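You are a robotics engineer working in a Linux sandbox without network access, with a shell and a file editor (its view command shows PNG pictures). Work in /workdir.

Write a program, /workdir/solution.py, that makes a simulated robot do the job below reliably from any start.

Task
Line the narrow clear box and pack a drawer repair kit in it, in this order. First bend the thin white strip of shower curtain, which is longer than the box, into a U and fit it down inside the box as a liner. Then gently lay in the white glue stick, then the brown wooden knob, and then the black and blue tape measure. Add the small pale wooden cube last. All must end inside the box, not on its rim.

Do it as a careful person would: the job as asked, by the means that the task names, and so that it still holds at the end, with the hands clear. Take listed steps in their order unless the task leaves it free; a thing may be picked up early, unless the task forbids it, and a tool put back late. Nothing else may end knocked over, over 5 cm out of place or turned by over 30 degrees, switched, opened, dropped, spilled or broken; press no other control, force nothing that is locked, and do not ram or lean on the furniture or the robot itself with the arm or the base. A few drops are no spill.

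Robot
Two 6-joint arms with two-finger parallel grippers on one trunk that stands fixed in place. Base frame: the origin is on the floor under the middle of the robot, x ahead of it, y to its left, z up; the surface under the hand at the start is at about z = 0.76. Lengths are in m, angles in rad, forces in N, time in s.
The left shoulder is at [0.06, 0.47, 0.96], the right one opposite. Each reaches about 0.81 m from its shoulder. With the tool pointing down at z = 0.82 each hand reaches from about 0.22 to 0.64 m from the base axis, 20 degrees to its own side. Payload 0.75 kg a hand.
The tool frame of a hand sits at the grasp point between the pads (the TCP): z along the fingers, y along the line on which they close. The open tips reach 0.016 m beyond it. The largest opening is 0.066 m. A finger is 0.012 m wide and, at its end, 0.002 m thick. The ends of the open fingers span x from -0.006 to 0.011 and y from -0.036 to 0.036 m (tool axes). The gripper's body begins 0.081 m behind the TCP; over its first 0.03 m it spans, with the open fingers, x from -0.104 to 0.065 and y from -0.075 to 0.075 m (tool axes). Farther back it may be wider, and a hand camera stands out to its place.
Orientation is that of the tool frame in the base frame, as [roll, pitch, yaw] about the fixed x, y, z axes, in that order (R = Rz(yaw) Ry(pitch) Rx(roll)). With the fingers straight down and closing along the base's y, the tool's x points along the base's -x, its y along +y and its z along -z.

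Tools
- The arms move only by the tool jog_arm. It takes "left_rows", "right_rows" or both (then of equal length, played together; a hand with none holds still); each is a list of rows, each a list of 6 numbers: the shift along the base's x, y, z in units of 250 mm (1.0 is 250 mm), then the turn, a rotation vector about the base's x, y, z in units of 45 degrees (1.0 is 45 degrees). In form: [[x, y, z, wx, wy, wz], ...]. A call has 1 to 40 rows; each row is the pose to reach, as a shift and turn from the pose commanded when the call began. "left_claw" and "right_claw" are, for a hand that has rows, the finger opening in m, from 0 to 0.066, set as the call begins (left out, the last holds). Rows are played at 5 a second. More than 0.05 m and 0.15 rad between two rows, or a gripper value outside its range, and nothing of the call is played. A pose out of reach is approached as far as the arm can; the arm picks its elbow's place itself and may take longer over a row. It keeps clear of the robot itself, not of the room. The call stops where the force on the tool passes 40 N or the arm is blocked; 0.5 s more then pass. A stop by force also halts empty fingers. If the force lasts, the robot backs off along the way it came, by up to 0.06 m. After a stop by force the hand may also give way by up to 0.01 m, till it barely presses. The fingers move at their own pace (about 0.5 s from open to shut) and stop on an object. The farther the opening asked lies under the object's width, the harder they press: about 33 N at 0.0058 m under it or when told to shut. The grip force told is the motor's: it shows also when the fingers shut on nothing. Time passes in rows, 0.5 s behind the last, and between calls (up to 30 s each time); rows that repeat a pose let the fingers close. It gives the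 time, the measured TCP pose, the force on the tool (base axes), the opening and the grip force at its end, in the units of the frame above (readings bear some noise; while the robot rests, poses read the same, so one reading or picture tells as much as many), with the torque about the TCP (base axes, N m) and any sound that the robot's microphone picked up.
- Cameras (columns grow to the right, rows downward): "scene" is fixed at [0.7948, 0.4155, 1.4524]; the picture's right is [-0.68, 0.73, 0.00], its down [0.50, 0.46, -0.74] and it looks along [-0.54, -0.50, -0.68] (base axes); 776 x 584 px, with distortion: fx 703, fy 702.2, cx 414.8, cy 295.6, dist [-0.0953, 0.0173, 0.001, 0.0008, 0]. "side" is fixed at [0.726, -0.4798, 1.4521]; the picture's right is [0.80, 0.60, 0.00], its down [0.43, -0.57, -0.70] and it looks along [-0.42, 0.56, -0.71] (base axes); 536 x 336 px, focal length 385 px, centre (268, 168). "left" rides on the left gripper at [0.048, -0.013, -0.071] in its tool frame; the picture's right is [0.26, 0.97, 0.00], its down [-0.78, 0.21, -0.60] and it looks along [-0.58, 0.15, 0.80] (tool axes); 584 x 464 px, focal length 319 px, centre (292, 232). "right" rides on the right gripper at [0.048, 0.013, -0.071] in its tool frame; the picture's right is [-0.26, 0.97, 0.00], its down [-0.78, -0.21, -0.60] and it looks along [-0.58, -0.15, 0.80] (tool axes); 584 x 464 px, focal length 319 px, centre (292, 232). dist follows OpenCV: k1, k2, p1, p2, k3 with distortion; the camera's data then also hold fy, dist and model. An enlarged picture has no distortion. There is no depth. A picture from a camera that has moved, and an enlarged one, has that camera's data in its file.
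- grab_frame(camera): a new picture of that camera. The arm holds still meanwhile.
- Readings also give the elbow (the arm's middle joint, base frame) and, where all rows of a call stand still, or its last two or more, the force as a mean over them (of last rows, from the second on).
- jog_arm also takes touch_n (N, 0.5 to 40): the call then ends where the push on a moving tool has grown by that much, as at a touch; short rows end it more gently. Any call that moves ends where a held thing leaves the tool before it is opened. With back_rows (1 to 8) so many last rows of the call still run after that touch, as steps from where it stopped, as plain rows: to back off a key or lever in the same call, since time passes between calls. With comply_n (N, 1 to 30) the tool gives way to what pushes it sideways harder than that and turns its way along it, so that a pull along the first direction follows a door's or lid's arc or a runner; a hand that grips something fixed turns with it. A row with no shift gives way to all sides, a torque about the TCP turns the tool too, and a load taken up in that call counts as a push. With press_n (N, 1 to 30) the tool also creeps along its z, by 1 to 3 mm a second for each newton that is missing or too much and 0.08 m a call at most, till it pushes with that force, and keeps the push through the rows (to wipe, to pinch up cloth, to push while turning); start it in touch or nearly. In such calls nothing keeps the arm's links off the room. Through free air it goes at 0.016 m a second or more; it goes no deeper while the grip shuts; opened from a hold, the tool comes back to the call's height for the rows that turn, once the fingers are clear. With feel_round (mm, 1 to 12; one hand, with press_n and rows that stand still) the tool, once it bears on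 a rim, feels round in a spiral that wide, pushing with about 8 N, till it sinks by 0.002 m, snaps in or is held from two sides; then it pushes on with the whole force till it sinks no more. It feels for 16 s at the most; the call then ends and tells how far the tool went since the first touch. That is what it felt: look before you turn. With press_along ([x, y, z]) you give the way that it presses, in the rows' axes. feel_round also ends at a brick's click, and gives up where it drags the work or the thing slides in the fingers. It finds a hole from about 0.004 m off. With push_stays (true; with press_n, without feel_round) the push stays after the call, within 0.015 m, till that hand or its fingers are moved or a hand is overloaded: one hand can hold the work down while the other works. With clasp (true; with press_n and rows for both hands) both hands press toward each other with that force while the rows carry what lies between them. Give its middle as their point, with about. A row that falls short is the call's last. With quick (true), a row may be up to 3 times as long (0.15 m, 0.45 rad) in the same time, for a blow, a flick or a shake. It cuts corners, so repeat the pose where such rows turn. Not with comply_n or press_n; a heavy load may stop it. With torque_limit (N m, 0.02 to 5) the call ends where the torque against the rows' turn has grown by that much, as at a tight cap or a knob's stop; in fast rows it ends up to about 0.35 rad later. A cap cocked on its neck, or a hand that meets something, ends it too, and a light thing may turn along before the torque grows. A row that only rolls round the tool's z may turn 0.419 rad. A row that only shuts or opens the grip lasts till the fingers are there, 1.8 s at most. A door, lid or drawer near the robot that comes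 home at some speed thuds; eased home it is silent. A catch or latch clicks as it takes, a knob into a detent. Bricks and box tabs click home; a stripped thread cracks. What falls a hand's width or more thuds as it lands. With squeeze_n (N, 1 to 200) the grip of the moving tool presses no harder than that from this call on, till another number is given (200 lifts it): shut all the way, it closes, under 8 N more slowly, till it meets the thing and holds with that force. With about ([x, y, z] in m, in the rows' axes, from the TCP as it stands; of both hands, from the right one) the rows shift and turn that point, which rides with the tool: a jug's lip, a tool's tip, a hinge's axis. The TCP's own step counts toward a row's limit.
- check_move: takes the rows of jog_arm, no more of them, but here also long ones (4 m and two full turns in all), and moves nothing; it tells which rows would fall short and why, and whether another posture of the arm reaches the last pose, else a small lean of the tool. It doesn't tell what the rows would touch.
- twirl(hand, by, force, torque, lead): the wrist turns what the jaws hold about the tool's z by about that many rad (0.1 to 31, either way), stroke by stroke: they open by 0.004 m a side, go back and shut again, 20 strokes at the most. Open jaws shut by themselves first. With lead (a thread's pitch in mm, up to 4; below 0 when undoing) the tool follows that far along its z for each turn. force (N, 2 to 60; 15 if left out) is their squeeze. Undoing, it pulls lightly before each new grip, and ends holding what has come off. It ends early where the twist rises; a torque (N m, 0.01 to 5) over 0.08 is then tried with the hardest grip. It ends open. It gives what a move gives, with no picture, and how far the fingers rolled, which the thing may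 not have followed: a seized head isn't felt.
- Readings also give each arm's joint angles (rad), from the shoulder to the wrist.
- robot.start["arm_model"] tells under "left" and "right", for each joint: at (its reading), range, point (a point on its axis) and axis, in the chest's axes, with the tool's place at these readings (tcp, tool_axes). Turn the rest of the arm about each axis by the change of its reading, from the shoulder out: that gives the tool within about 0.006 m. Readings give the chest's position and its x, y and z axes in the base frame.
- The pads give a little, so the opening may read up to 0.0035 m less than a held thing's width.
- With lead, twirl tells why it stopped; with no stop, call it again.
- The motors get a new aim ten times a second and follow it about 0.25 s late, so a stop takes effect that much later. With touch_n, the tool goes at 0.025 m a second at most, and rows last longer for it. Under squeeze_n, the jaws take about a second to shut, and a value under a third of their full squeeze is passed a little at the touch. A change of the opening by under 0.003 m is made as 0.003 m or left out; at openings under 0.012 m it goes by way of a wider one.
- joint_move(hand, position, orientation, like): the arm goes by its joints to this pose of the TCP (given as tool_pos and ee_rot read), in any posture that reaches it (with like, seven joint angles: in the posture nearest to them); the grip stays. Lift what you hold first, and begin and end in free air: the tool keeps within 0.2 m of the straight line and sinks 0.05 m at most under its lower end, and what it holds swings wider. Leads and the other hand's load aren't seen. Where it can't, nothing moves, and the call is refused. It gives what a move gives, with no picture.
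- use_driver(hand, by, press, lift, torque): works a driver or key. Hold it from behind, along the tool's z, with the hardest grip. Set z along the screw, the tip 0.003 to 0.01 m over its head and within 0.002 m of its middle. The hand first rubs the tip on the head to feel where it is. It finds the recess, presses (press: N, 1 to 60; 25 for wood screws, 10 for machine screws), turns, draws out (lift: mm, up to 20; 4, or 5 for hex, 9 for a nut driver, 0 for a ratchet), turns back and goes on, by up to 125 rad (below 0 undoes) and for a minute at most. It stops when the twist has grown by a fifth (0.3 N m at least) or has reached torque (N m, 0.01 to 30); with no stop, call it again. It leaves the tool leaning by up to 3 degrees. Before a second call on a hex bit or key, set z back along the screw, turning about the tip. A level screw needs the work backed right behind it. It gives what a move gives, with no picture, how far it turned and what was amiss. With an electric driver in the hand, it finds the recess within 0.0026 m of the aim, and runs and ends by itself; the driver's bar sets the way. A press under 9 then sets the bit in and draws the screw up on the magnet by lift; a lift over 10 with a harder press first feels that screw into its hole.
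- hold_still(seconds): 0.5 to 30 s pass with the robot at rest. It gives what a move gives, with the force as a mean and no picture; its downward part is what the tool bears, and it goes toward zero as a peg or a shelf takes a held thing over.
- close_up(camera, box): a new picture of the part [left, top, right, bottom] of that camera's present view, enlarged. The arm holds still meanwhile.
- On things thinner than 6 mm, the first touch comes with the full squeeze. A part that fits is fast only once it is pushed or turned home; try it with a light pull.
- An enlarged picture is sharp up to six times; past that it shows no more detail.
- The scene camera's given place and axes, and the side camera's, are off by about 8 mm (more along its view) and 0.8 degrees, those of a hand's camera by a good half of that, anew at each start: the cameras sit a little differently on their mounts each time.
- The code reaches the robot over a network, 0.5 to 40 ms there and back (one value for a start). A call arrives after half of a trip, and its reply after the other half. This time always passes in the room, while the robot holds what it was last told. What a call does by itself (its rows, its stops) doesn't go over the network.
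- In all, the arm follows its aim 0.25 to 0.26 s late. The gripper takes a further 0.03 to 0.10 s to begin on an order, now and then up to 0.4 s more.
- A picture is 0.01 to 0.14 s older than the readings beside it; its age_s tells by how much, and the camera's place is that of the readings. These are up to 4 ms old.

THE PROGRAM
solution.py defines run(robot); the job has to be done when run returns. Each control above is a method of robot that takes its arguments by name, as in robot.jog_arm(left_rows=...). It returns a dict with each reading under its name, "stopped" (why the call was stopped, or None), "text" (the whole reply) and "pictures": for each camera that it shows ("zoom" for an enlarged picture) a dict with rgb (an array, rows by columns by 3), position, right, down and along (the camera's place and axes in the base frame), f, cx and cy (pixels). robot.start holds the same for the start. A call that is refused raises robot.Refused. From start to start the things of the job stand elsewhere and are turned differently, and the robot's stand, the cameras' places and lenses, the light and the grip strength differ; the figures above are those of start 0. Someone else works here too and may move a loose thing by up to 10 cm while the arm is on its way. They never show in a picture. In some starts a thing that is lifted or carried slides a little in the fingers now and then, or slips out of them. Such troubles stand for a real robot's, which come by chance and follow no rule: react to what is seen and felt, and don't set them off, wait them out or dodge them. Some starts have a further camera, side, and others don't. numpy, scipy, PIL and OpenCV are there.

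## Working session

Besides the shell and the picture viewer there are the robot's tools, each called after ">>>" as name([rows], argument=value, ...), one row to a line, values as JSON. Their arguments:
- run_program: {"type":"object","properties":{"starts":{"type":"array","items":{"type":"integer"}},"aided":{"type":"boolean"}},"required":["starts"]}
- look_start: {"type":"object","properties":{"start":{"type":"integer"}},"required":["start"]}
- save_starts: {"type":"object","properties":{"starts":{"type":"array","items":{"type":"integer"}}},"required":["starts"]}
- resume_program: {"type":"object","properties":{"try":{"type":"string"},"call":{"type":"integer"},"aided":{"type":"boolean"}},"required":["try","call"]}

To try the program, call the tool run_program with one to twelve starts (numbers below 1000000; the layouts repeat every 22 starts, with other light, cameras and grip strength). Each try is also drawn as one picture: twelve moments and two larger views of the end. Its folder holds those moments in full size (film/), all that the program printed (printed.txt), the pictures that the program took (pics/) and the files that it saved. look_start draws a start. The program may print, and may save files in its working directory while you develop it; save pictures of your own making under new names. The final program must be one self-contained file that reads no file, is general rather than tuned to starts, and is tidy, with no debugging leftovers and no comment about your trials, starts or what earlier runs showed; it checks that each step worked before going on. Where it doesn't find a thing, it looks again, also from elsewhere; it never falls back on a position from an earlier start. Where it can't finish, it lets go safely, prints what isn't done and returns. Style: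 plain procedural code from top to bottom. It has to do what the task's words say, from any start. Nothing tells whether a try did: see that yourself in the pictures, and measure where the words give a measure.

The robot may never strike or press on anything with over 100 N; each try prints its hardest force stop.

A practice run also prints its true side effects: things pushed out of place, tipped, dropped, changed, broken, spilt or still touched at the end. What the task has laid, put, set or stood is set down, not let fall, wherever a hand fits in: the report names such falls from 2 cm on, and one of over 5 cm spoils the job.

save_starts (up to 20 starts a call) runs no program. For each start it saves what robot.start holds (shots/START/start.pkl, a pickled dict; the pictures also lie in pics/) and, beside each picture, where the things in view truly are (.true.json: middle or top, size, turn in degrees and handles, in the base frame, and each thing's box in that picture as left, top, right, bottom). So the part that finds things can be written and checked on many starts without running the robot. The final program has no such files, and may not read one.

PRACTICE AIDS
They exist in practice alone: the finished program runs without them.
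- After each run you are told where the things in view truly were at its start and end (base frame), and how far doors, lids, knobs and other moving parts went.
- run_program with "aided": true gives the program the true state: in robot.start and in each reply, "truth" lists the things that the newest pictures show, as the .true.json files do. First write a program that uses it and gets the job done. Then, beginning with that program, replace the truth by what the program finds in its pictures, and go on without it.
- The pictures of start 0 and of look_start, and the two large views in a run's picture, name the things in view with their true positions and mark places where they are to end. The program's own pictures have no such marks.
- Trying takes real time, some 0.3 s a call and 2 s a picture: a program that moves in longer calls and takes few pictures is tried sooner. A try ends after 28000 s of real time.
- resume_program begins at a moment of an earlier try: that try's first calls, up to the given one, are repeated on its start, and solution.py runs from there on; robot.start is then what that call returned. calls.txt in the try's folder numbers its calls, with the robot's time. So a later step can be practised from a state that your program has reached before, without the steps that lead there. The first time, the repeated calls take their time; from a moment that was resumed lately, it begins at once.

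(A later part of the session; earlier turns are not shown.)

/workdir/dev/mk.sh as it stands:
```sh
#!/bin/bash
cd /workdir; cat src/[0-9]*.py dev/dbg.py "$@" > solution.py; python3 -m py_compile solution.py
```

```bash
cd /workdir; cat src/60*.py src/70*.py
```

```text
# ---------------------------------------------------------------- moving about and keeping track

def other(hand):
    return HANDS[1 - HANDS.index(hand)]


def go(hand, p, R, **options):
    """Move, and see that nothing stopped the arm and that what is held is still in the fingers."""
    for _ in range(4):
        stopped, held = move(hand, p, R, **options) or "", state["held"]
        if held and gap(held["hand"]) < 0.75 * held["width"]:
            state["held"], state["things"][held["name"]] = None, dict(held["home"], p=tool_pose(held["hand"])[0])
            grip(held["hand"], held["width"] + 0.02)
            raise Trouble("the %s slipped out of the fingers" % held["name"])
        friction = "force" in stopped and read_joints(hand)[2] < 0.8     # it reads as a great force in a stretched arm
        if not friction and "left the tool" not in stopped:
            break
    if stopped:
        raise Trouble("the %s arm was stopped: %s" % (hand, stopped))


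def within_reach(hand, p, R):
    """This place of the tool, drawn toward the shoulder as far as the arm needs to reach it."""
    inward = unit((state[hand]["point"][0] - p) * [1, 1, 0])
    return next((at for at in p + np.arange(0, 0.1, 0.01)[:, None] * inward if posture(hand, at, R) is not None), p)


def rise(hand, height=TRAVEL):
    """Lift the fingertips to that height, along the fingers at first."""
    at, axes = tool_pose(hand)
    for level, way in ((min(height, 0.075), way_out(axes)), (height, UP)):
        lift = raised(at, axes, level)[2] - at[2]
        if lift > 0.01:
            at = within_reach(hand, at + lift * way / max(way[2], 0.8), axes)
            go(hand, at, axes, step=0.015)


def travel(hand, p, R, **options):
    """Go to a pose by way of a height that clears everything on the table."""
    rise(hand)
    go(hand, within_reach(hand, raised(p, R), R), R, **options)


def viewpoint(target, yaw, height, slant, lean=0.0):
    """The tool's pose from which its camera looks down on a target from that side."""
    return (np.r_[target[:2], state["table"] + height] + heading(yaw) * ((height + 0.04) * np.tan(slant) - 0.048),
            tool_axes(yaw, lean))


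def stand_by(hand, work):
    """Put the free hand out of the other's way, where it has the box in view."""
    box = state["things"]["box"]["p"]
    y = SIDE[hand] * (max(SIDE[hand] * work[1], SIDE[hand] * box[1], -0.03) + 0.27)
    p = np.array([np.clip(box[0] - 0.03, 0.34, 0.42), y, state["table"] + 0.27])
    if np.linalg.norm(tool_pose(hand)[0] - p) > 0.03:
        travel(hand, p, tool_axes(np.arctan2(*(p - box)[1::-1])), claw=OPEN)


def look(hand):
    """A picture for finding things in, with the other hand marked as in the way."""
    view = prepare(take_picture(hand))
    p, R = tool_pose(other(hand))
    body = np.vstack([np.reshape(BODY, (-1, 3)), np.reshape(BODY, (-1, 3)) * [-1, -1, 1] * [0.3, 1, 1], disc(0.05, -0.26)])
    for part in (finger(-1, gap(other(hand))), finger(1, gap(other(hand))), body):
        hide(view, p + part @ R.T)
    return view


def without(views, things):
    """The same pictures with these things marked as in the way."""
    views = [dict(view, free=view["free"].copy()) for view in views]
    for view, (name, thing) in itertools.product(views, things.items()):
        hide(view, thing["p"] + SHAPES[name] @ thing["R"].T)
    return views


def carried(thing, old, new):
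    """A thing's pose after what it rides on has gone from one pose to another."""
    R = new["R"] @ old["R"].T
    return dict(thing, p=new["p"] + R @ (thing["p"] - old["p"]), R=R @ thing["R"])


def note(name, found):
    """Keep a thing's pose; what lies in the box moves with it."""
    things = state["things"]
    if name == "box" and name in things:
        if found["R"][:, 0] @ things[name]["R"][:, 0] < 0:
            found = dict(found, R=found["R"] @ turn(np.pi * UP))
        for packed in state["packed"]:
            things[packed] = carried(things[packed], things[name], found)
    things[name] = found


def still_there(name, views):
    """Whether the pictures show a thing about where it was; its pose is brought up to date."""
    things = state["things"]
    if name == "box":
        views = without(views, {each: things[each] for each in TURNS if each in things})
    stays, moved = (fit(name, views, things[name]["p"], things[name]["R"], span) for span in (0.0025, 0.012))
    found = moved if moved["clear"] > stays["clear"] + 0.05 and shows(name, moved) else stays
    there = shows(name, found, 0.75) and whole(name, found)
    if there:
        note(name, found)
    return there


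def look_round(hand, target):
    """Pictures of a place on the table from those sides that this hand can reach."""
    views = []
    for yaw in SIDE[hand] * np.array([0.5, 1.2, 1.9, 2.6]):
        for p, R in (viewpoint(target, yaw, 0.2, 0.55), viewpoint(target, yaw, 0.2, 0.85, 0.5)):
            if p[0] > 0.22 and strain(hand, p, R) < 8 and np.linalg.norm(p - tool_pose(other(hand))[0]) > 0.22:
                travel(hand, p, R, claw=OPEN)
                views.append(look(hand))
                break
    return views


def search(name, hands=HANDS, or_as=()):
    """Look for a thing with one hand after the other, first round where it last was, then all over the table.

    Returns the shape in which it was found."""
    last = state["things"].get(name, dict(p=np.array([0.4, 0.0, 0.0])))["p"]
    targets = [last] + [np.array([0.38, y, 0.0]) for y in sorted((-0.35, -0.12, 0.12, 0.35), key=lambda y: abs(y - last[1]))]
    views = []
    for target in targets:
        for hand in sorted(hands, key=lambda each: -SIDE[each] * target[1]):
            if other(hand) in hands:
                travel(other(hand), *survey_pose(other(hand), *SURVEY[-1]), claw=OPEN)
            new = look_round(hand, target)
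            views += new
            for kind in (or_as or [name]) if new else ():
                found = find(kind, views, last[:2] - 0.13, last[:2] + 0.13) or find(kind, views)
                if found:
                    note(kind, found)
                    return kind
    raise Trouble("the %s is not to be seen" % name)


def find_box_again(hand):
    """Draw the loaded hand back and let the free one look for the box."""
    rise(hand, 0.27 if state["held"]["name"] in STRIPS else TRAVEL)
    at, axes = tool_pose(hand)
    go(hand, np.array([0.36, at[1] + SIDE[hand] * 0.17, at[2]]), axes)
    search("box", [other(hand)])
    stand_by(other(hand), state["things"]["box"]["p"])


def inspect(hand):
    """Two pictures of the box, one of them from above by this hand; the box's pose is brought up to date."""
    box = state["things"]["box"]
    along = SIDE[hand] * np.sign(box["R"][1, 0]) * box["R"][:, 0]
    poses = [viewpoint(box["p"], np.arctan2(along[1], along[0]), 0.17, slant) for slant in (0.4, 0.55, 0.7, 0.85)]
    travel(hand, *next((pose for pose in poses if strain(hand, *pose) < 3), poses[-1]), claw=OPEN)
    views = [look(hand), look(other(hand))]
    if not still_there("box", views):
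        search("box")
    return views


# ---------------------------------------------------------------- the liner

PINCH, MARGIN = 0.026, 0.005    # opening from which the strip is gathered up, and how far from its end
DRAPE = [   # the fingertips' way along the box, their height over the table, and how far the hand tilts back
    (0.09, 0.26, 1.05), (0.09, 0.195, 1.05), (0.045, 0.176, 0.87), (0.005, 0.156, 0.7), (-0.022, 0.118, 0.5),
    (-0.04, 0.068, 0.26), (-0.038, 0.044, 0.15), (-0.057, 0.052, 0.05)]
TUCK = [(-0.02, 0.09, 0.05), (-0.02, 0.035, 0.05), (-0.043, 0.03, 0.0), (-0.054, 0.05, 0.0), (-0.055, 0.09, 0.0)]


def at_tips(tips, R):
    return tips - R @ TIP, R


def pinch_pose(name, strip, end, flip, lean):
    """The tool's pose for gathering up one end of the strip, with the corners of the fingertips on the table."""
    along = end * strip["R"][:, 0]
    R = tool_axes(np.arctan2(along[1], along[0]) + flip * np.pi / 2, lean)
    tips = strip["p"] - along * (SHAPES[name][:, 0].max() - MARGIN - PINCH / 2) + 0.005 * abs(np.sin(lean)) * UP
    return at_tips(tips + FLOOR * over_box(tips) * UP, R)


def hang_pose(name, strip, end, flip, lean):
    p, R = pinch_pose(name, strip, end, flip, lean)
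    return p + 0.26 * UP + 0.08 * (name == "strip") * end * strip["R"][:, 0], R


def lengthwise(hand):
    """The direction along the box that leads away from this hand's shoulder."""
    along = state["things"]["box"]["R"][:, 0]
    return -SIDE[hand] * np.sign(along[1]) * along


def drape_poses(hand, flip, lean, way=DRAPE):
    """The poses that hang the strip's free end past the box's far rim and draw it back down into a U; and their cost."""
    box, away = state["things"]["box"], lengthwise(hand)
    R = tool_axes(np.arctan2(away[1], away[0]) + flip * np.pi / 2, lean)
    poses, total = [], 0.0
    for along, height, tilt in way:
        options = [(at_tips(box["p"] + along * away + height * UP, turn(np.cross(away, UP) * (tilt + more)) @ R), more)
                   for more in (0.0, 0.15, 0.3, 0.45)]
        costs = [strain(hand, *pose) + (more / 0.2) ** 2 for pose, more in options]
        poses.append(options[np.argmin(costs)][0])
        total += min(costs) / 3
        if total == np.inf:
            break
    return poses, total


def plan_liner(name, missed):
    """The hand, the strip's end, the side of the hand's camera and the lean with which the lining goes best."""
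    best, plan, strip, shell = np.inf, None, state["things"][name], hand_points(PINCH)
    for hand, end, flip, lean in itertools.product(HANDS, (1, -1), (1, -1), (0.35, 0.5, 0.25, -0.35)):
        p, R = pinch_pose(name, strip, end, flip, lean)
        room = clearance(p + shell @ R.T, state["things"])
        cost = ((abs(lean) - 0.35) / 0.05) ** 2 + (max(0.0, 0.008 - room) / 0.002) ** 2 + strain(hand, p, R) + 3 * (lean < 0)
        cost += 20 * sum(np.linalg.norm(p - each) < 0.025 for each in missed)
        if name == "strip":
            cost += 30 * (p[0] > strip["p"][0])      # the near end lies flat and gathers best
        else:
            cost += 40 * (1 - strip["sides"][1 + end])
        if cost < best and room > 0:
            cost += strain(hand, *hang_pose(name, strip, end, flip, lean)) / 3
            cost += min(drape_poses(hand, flip, 0.4 * lean)[1], 100.0)
            if cost < best:
                best, plan = cost, (hand, end, flip, lean)
    if plan is None:
        raise Trouble("no arm reaches an end of the strip")
    return plan


def pinch_strip(name, hand, end, flip, lean):
    """Gather up the strip's end and lift it till it hangs."""
    things = state["things"]
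    stand_by(other(hand), things[name]["p"])
    p, R = pinch_pose(name, things[name], end, flip, lean)
    travel(hand, p, R, claw=PINCH)
    go(hand, p + 0.04 * UP, R, within=0.003)
    if name == "strip" and not still_there(name, [look(hand), look(other(hand))]):
        raise Trouble("the strip is not where it was")
    p, R = pinch_pose(name, things[name], end, flip, lean)
    go(hand, p + 0.015 * UP, R, within=0.0015, step=0.015)
    go(hand, p - 0.007 * UP, R, step=0.005, pressing=True)
    grip(hand, 0.0, rows=6)
    top = hang_pose(name, things[name], end, flip, lean)[0]
    go(hand, p + 0.18 * (top - p), R, step=0.01)
    if gap(hand) < 0.0008:
        grip(hand, PINCH)
        raise Trouble("the fingers did not get a fold of the strip")
    state["held"] = dict(name=name, hand=hand, width=0.0001, home=things[name], flip=flip, lean=lean)
    go(hand, top, R, step=0.02)


def spread_strip():
    """Draw the held strip out flat on a free part of the table, and let it go."""
    held, things, home = state["held"], state["things"], state["spread"]
    hand, end = held["hand"], np.sign(home["R"][0, 0])
    area = np.mgrid[-0.11:0.111:0.01, -0.05:0.051:0.01, 0.01:0.02].reshape(3, -1).T @ home["R"].T
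    for shift, lean in itertools.product(np.arange(0, 0.7, 0.02), (held["lean"], 0.6, -0.35)):
        place = dict(home, p=home["p"] + [0, shift, 0])
        p, R = pinch_pose("strip", place, end, held["flip"], lean)
        poses = [(p + back * end * home["R"][:, 0] + height * UP, R)
                 for back, height in ((0.14, 0.25), (0.14, 0.17), (0.06, 0.08), (0.0, 0.012))]
        if clearance(place["p"] + area, things) > 0.005 and all(strain(hand, *pose) < np.inf for pose in poses):
            break
    else:
        raise Trouble("there is no room to lay the strip down")
    stand_by(other(hand), place["p"])
    rise(hand, 0.25)
    for pose in poses:
        go(hand, *pose, step=0.015)
    state["held"], things[held["name"]] = None, place
    grip(hand, PINCH)


def trace_strip(view, start, end, across):
    """How far across the line from start to end the strip lies at its start, and how clearly both its edges show."""
    offset, drift, sag = (grid.reshape(-1, 1, 1) for grid in np.meshgrid(
        np.arange(-0.045, 0.046, 0.0015), np.arange(-0.01, 0.011, 0.002), np.arange(-0.008, 0.025, 0.008)))
    t = np.linspace(0, 1, 20)[:, None]
    path = start + offset * across + t * (end - start + (drift - 0.6 * offset) * across - sag * UP)
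    image = smooth(cue(view, "strip"), view["free"], 1.0)
    inside, outside = (np.array([sample_at(image, project(view, path + side * half * across)) for side in (-1, 1)])
                       for half in (0.028, 0.032))
    scores = np.tanh((inside - outside) / STEP["strip"]).mean(axis=2)
    best = scores.sum(axis=0).argmax()
    return offset.flat[best], scores[:, best].min()


def skew_on_rim(hand, flip):
    """How far the held strip lies off the middle of the far rim, toward the hand's camera. None if the box is gone."""
    view, (p, R), away = look(other(hand)), tool_pose(hand), lengthwise(hand)
    across, tips = flip * np.cross(UP, away), p + R @ TIP
    rim = state["things"]["box"]["p"] + 0.077 * away + RIM * UP
    offset, clear = trace_strip(view, rim, rim + 0.6 * (tips - rim), across)
    for place in (tips, rim + offset * across + 0.03 * away - 0.05 * UP):
        hide(view, np.array([each + side * 0.03 * across for each in (place, rim + offset * across) for side in (-1, 1)]))
    return (offset, clear) if still_there("box", [view]) else None


def drape(hand, flip, lean):
    """Lay the hanging strip over the box's far rim, lean the hand till it lies straight there, and draw it down."""
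    twisted = 0
    for _ in range(5):
        poses, cost = drape_poses(hand, flip, lean)
        if cost == np.inf:
            raise Trouble("the box is out of the %s arm's reach" % hand)
        for k, pose in enumerate(poses):
            go(hand, *pose, step=0.009 if k else 0.02, within=None if k in (1, 2, 4) else 0.003)
            if k in (3, 5):
                skew = skew_on_rim(hand, flip)
                if skew is None or (abs(skew[0]) > 0.009 or skew[1] < 0.6 if k == 3 else abs(skew[0]) > 0.018 and skew[1] > 0.6):
                    break
                poses[k + 1:] = drape_poses(hand, flip, lean)[0][k + 1:] or poses[k + 1:]
        else:
            return
        for pose in poses[k - 1::-1]:
            go(hand, *pose, step=0.012)
        if skew is None:
            find_box_again(hand)
            continue
        twisted += int(skew[1] < 0.6) + int(skew[1] < 0.25)
        if twisted > 1:
            break
        leans = np.linspace(lean + np.clip(skew[0] / 0.11, -0.25, 0.25), lean, 4)
        lean = next((each for each in leans if drape_poses(hand, flip, each)[1] < np.inf), lean)
    raise Trouble("the strip does not lie straight over the box")


def tuck_in(hand, flip):
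    """Let go of the strip, and stroke its end, which the pinch has creased, against the box's wall."""
    state["held"], state["things"]["strip"] = None, state["things"]["box"]
    grip(hand, 0.012, rows=4)
    at, axes = tool_pose(hand)
    go(hand, at + 0.04 * UP, axes, step=0.008)
    poses, cost = drape_poses(hand, flip, 0.0, TUCK)
    for pose in poses if cost < np.inf else ():
        go(hand, *pose, step=0.008, within=0.003, claw=0.0)


def check_liner(first):
    """See that the strip runs along the middle of the box's floor; where one hand can't, the other looks."""
    for hand in (first, other(first)):
        stand_by(other(hand), state["things"]["box"]["p"])
        view, away = inspect(hand)[0], lengthwise(hand)
        floor = state["things"]["box"]["p"] + FLOOR * UP
        offset, clear = trace_strip(view, floor + 0.055 * away, floor - 0.015 * away, np.cross(UP, away))
        if abs(offset) < 0.012 and clear > 0.55:
            return
    raise Trouble("the strip does not lie along the box's floor")


def line_box():
    things, name, missed = state["things"], "strip", []
    state["spread"] = things[name]
    for _ in range(8):
        try:
            hand, end, flip, lean = plan_liner(name, missed)
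            missed.append(pinch_pose(name, things[name], end, flip, lean)[0])
            pinch_strip(name, hand, end, flip, lean)
            if name == "strip":
                stand_by(other(hand), things["box"]["p"])
                drape(hand, flip, 0.4 * lean)
                tuck_in(hand, flip)
                return check_liner(hand)
        except Trouble as trouble:
            print("Lining the box:", trouble)
        if state["held"]:
            try:
                spread_strip()
            except Trouble as trouble:
                if state["held"]:
                    raise
                print("Laying the strip down:", trouble)
        name = search(name, or_as=STRIPS)
    raise Trouble("the strip could not be laid in")
```

```bash
cd /workdir; cat src/80*.py; dev/mk.sh
```

```text
# ---------------------------------------------------------------- packing

def take(name, plan):
    """Come down over a thing, see that it is there, and grip it."""
    hand, hold, things = plan["hand"], plan["hold"], state["things"]
    state["tried"].append((name, hand, plan["lean"]))
    stand_by(other(hand), things[name]["p"])
    note(name, plan["take"])
    p, R = grip_pose(hold, things[name])
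    travel(hand, p, R, claw=plan["take"]["opening"])
    hover = ((things[name]["p"] + SHAPES[name] @ things[name]["R"].T)[:, 2].max() - (p + R @ TIP)[2] + 0.015) * way_out(R)
    for back in (0.0, 0.06):
        go(hand, within_reach(hand, p + hover + back * R @ [0.25, 0, -1], R), R, within=0.002, step=0.02)
        if still_there(name, [look(hand)]):
            break
    else:
        raise Trouble("the %s is not where it was" % name)
    p, R = grip_pose(hold, things[name])
    aside = hold["wedge"] * things[name]["R"][:, 2]     # what is too wide to straddle is taken from its round end
    go(hand, p + aside + hover, R, within=0.0015, step=0.02)
    go(hand, p + aside + 0.006 * way_out(R), R, within=0.0015, step=0.008)
    go(hand, p - aside / 2, R, step=0.006)
    grip(hand, 0.0, rows=5)
    if abs(gap(hand) - hold["width"]) > 0.005:
        grip(hand, plan["take"]["opening"])
        raise Trouble("the fingers did not shut on the %s" % name)
    state["held"] = dict(hold, name=name, hand=hand, width=gap(hand), home=things[name])


def in_fingers():
    """The pose of the held thing."""
    held = state["held"]
    p, R = tool_pose(held["hand"])
    return dict(p=p - R @ held["R"].T @ held["p"], R=R @ held["R"].T)


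def check_hold(views):
    """Where the pictures show that the thing has slid down in the fingers, go by its new place in them."""
    held, thing, ways = state["held"], in_fingers(), np.eye(6)[:3]
    stays = fit(held["name"], views, thing["p"], thing["R"], 0.003, ways)
    slid = fit(held["name"], views, thing["p"] - 0.012 * UP, thing["R"], 0.012, ways * [0.25, 0.25, 1, 1, 1, 1])
    drop = thing["p"][2] - slid["p"][2]
    if shows(held["name"], slid) and drop > 0.004 and slid["clear"] > stays["clear"] - 0.01:
        held["p"] = held["p"] + drop * UP @ thing["R"]


def release(goal):
    """Let go of the held thing, which stands in about this pose, and draw back."""
    held = state["held"]
    hand, (p, R) = held["hand"], grip_pose(held, goal)
    state["held"], state["things"][held["name"]] = None, goal.get("rest", goal)
    grip(hand, min(gap(hand) + RELEASE, OPEN), rows=4)
    go(hand, p + 0.075 * way_out(R), R, step=0.012)


def lower(goal):
    """Let the held thing down toward this pose till something bears it, and release it."""
    held = state["held"]
    hand, (p, R) = held["hand"], grip_pose(held, goal)
    for height in (0.04, 0.027, 0.016, 0.007, 0.0):
        for _ in range(2 if height > 0.01 else 1):      # friction alone may hold the arm back at first
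            go(hand, p + height * way_out(R), R, step=0.008, pressing=True)
            left = (tool_pose(hand)[0] - p) @ way_out(R)
            if left < height + 0.005:
                break
        else:
            go(hand, *tool_pose(hand))
            break
        if height:
            go(hand, p + height * way_out(R), R, within=0.0015)
    if left > 0.03:
        raise Trouble("something is in the %s's way" % held["name"])
    release(goal)


def stand_up():
    """Tip the held tape measure up onto its base."""
    held, start = state["held"], in_fingers()
    for angle in np.linspace(0, np.pi / 2, 7)[1:]:
        go(held["hand"], *grip_pose(held, tipped_up(start, angle)), step=0.01, pressing=True)
    release(tipped_up(start))


def set_down(goal):
    """Stand the held thing on the table in this pose."""
    hand, (p, R) = state["held"]["hand"], grip_pose(state["held"], goal)
    stand_by(other(hand), p)
    travel(hand, p, R)
    go(hand, p + 0.05 * way_out(R), R, within=0.003, step=0.015)
    lower(goal)


def put(name):
    """Bring the held thing over its place in the box, see that the box is there, and lower it."""
    held, things = state["held"], state["things"]
    hand = held["hand"]

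    def plan():
        goal = best_grip(hand, name, held, box_goals(name, things, state["layout"]), held["width"] + RELEASE, things)
        if goal["cost"] == np.inf:
            raise Trouble("the %s arm can't bring the %s to its place" % (hand, name))
        return goal

    stand_by(other(hand), things["box"]["p"])
    for _ in range(3):
        p, R = grip_pose(held, plan())
        travel(hand, p + 0.07 * way_out(R), R)
        go(hand, p + 0.07 * way_out(R), R, within=0.003, step=0.012)
        views = [look(other(hand)), look(hand)]
        things[name] = in_fingers()
        if still_there("box", views):
            check_hold(views)
            goal = plan()
            p, R = grip_pose(held, goal)
            go(hand, p + 0.07 * way_out(R), R, within=0.002, step=0.012)
            return lower(goal)
        find_box_again(hand)
    raise Trouble("the box does not stay in its place")


def in_box(name):
    return over_box(middle(name, state["things"][name]))


def check_packed(name, hand):
    """See that a thing that was let go in the box is in it."""
    things, views = state["things"], inspect(hand)
    if name == "stick":     # it hardly shows on the liner, but it would anywhere else
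        box = things["box"]["p"][:2]
        astray = find(name, views, box - 0.12, box + 0.12)
        if astray and not over_box(middle(name, astray)):
            search(name)
    elif not still_there(name, views):
        try:
            search(name)
        except Trouble:
            print("The %s was let go in the box and is not on the table, but it does not show clearly." % name)
    if not in_box(name):
        raise Trouble("the %s is not in the box" % name)


def pack(name):
    things = state["things"]
    for _ in range(7):
        try:
            plan = plan_move(name, things, state["layout"])
            if in_box(name) and (name != "knob" or plan["cost"] == np.inf):
                return state["packed"].append(name)
            if plan["cost"] == np.inf:
                raise Trouble("no arm can bring the %s into the box" % name)
            take(name, plan)
            if plan["hold"]["wedge"]:
                stand_up()
            else:
                put(name)
                check_packed(name, plan["hand"])
                return state["packed"].append(name)
        except Trouble as trouble:
            print("Packing the %s:" % name, trouble)
        if state["held"]:
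            set_down(state["held"]["home"])
        search(name)
    raise Trouble("the %s could not be packed" % name)


# ---------------------------------------------------------------- the job

def look_over_table():
    """Calibrate the arms and find the box, the strip and the kit."""
    views = survey()
    if not calibrate(views):
        views += survey()
        if not calibrate(views):
            raise Trouble("the arms could not be calibrated")
    views = [prepare(view) for view in views]
    for name in ("box", "strip", *TURNS):
        found = find(name, views)
        if found:
            note(name, found)
    for name in ("box", "strip", *TURNS):
        if name not in state["things"]:
            search(name)


def let_go():
    """Put down what is held, if that can be done, and take both hands away open."""
    steps = [lambda: spread_strip() if state["held"]["name"] in STRIPS else set_down(state["held"]["home"])] * bool(state["held"])
    for step in steps + [lambda hand=hand: (grip(hand, OPEN), rise(hand)) for hand in HANDS]:
        try:
            step()
        except (Trouble, state["robot"].Refused) as trouble:
            print("Letting go:", trouble)
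        state["held"] = None


def run(robot):
    state.update(robot=robot, reply=robot.start, things={}, packed=[], tried=[], held=None)
    for hand in HANDS:
        state[hand] = make_arm(robot.start, hand)
    to_do = ["liner", *TURNS]
    try:
        look_over_table()
        line_box()
        to_do.remove("liner")
        state["layout"] = min(itertools.product((1, -1), repeat=2), key=packing_cost)
        for name in TURNS:
            pack(name)
            to_do.remove(name)
        for hand in HANDS:
            stand_by(hand, state["things"]["box"]["p"])
        print("The box is lined and packed.")
    except (Trouble, robot.Refused) as trouble:
        let_go()
        print("Stopped, as %s. Not in the box: %s." % (trouble, ", ".join(to_do) or "nothing"))
```

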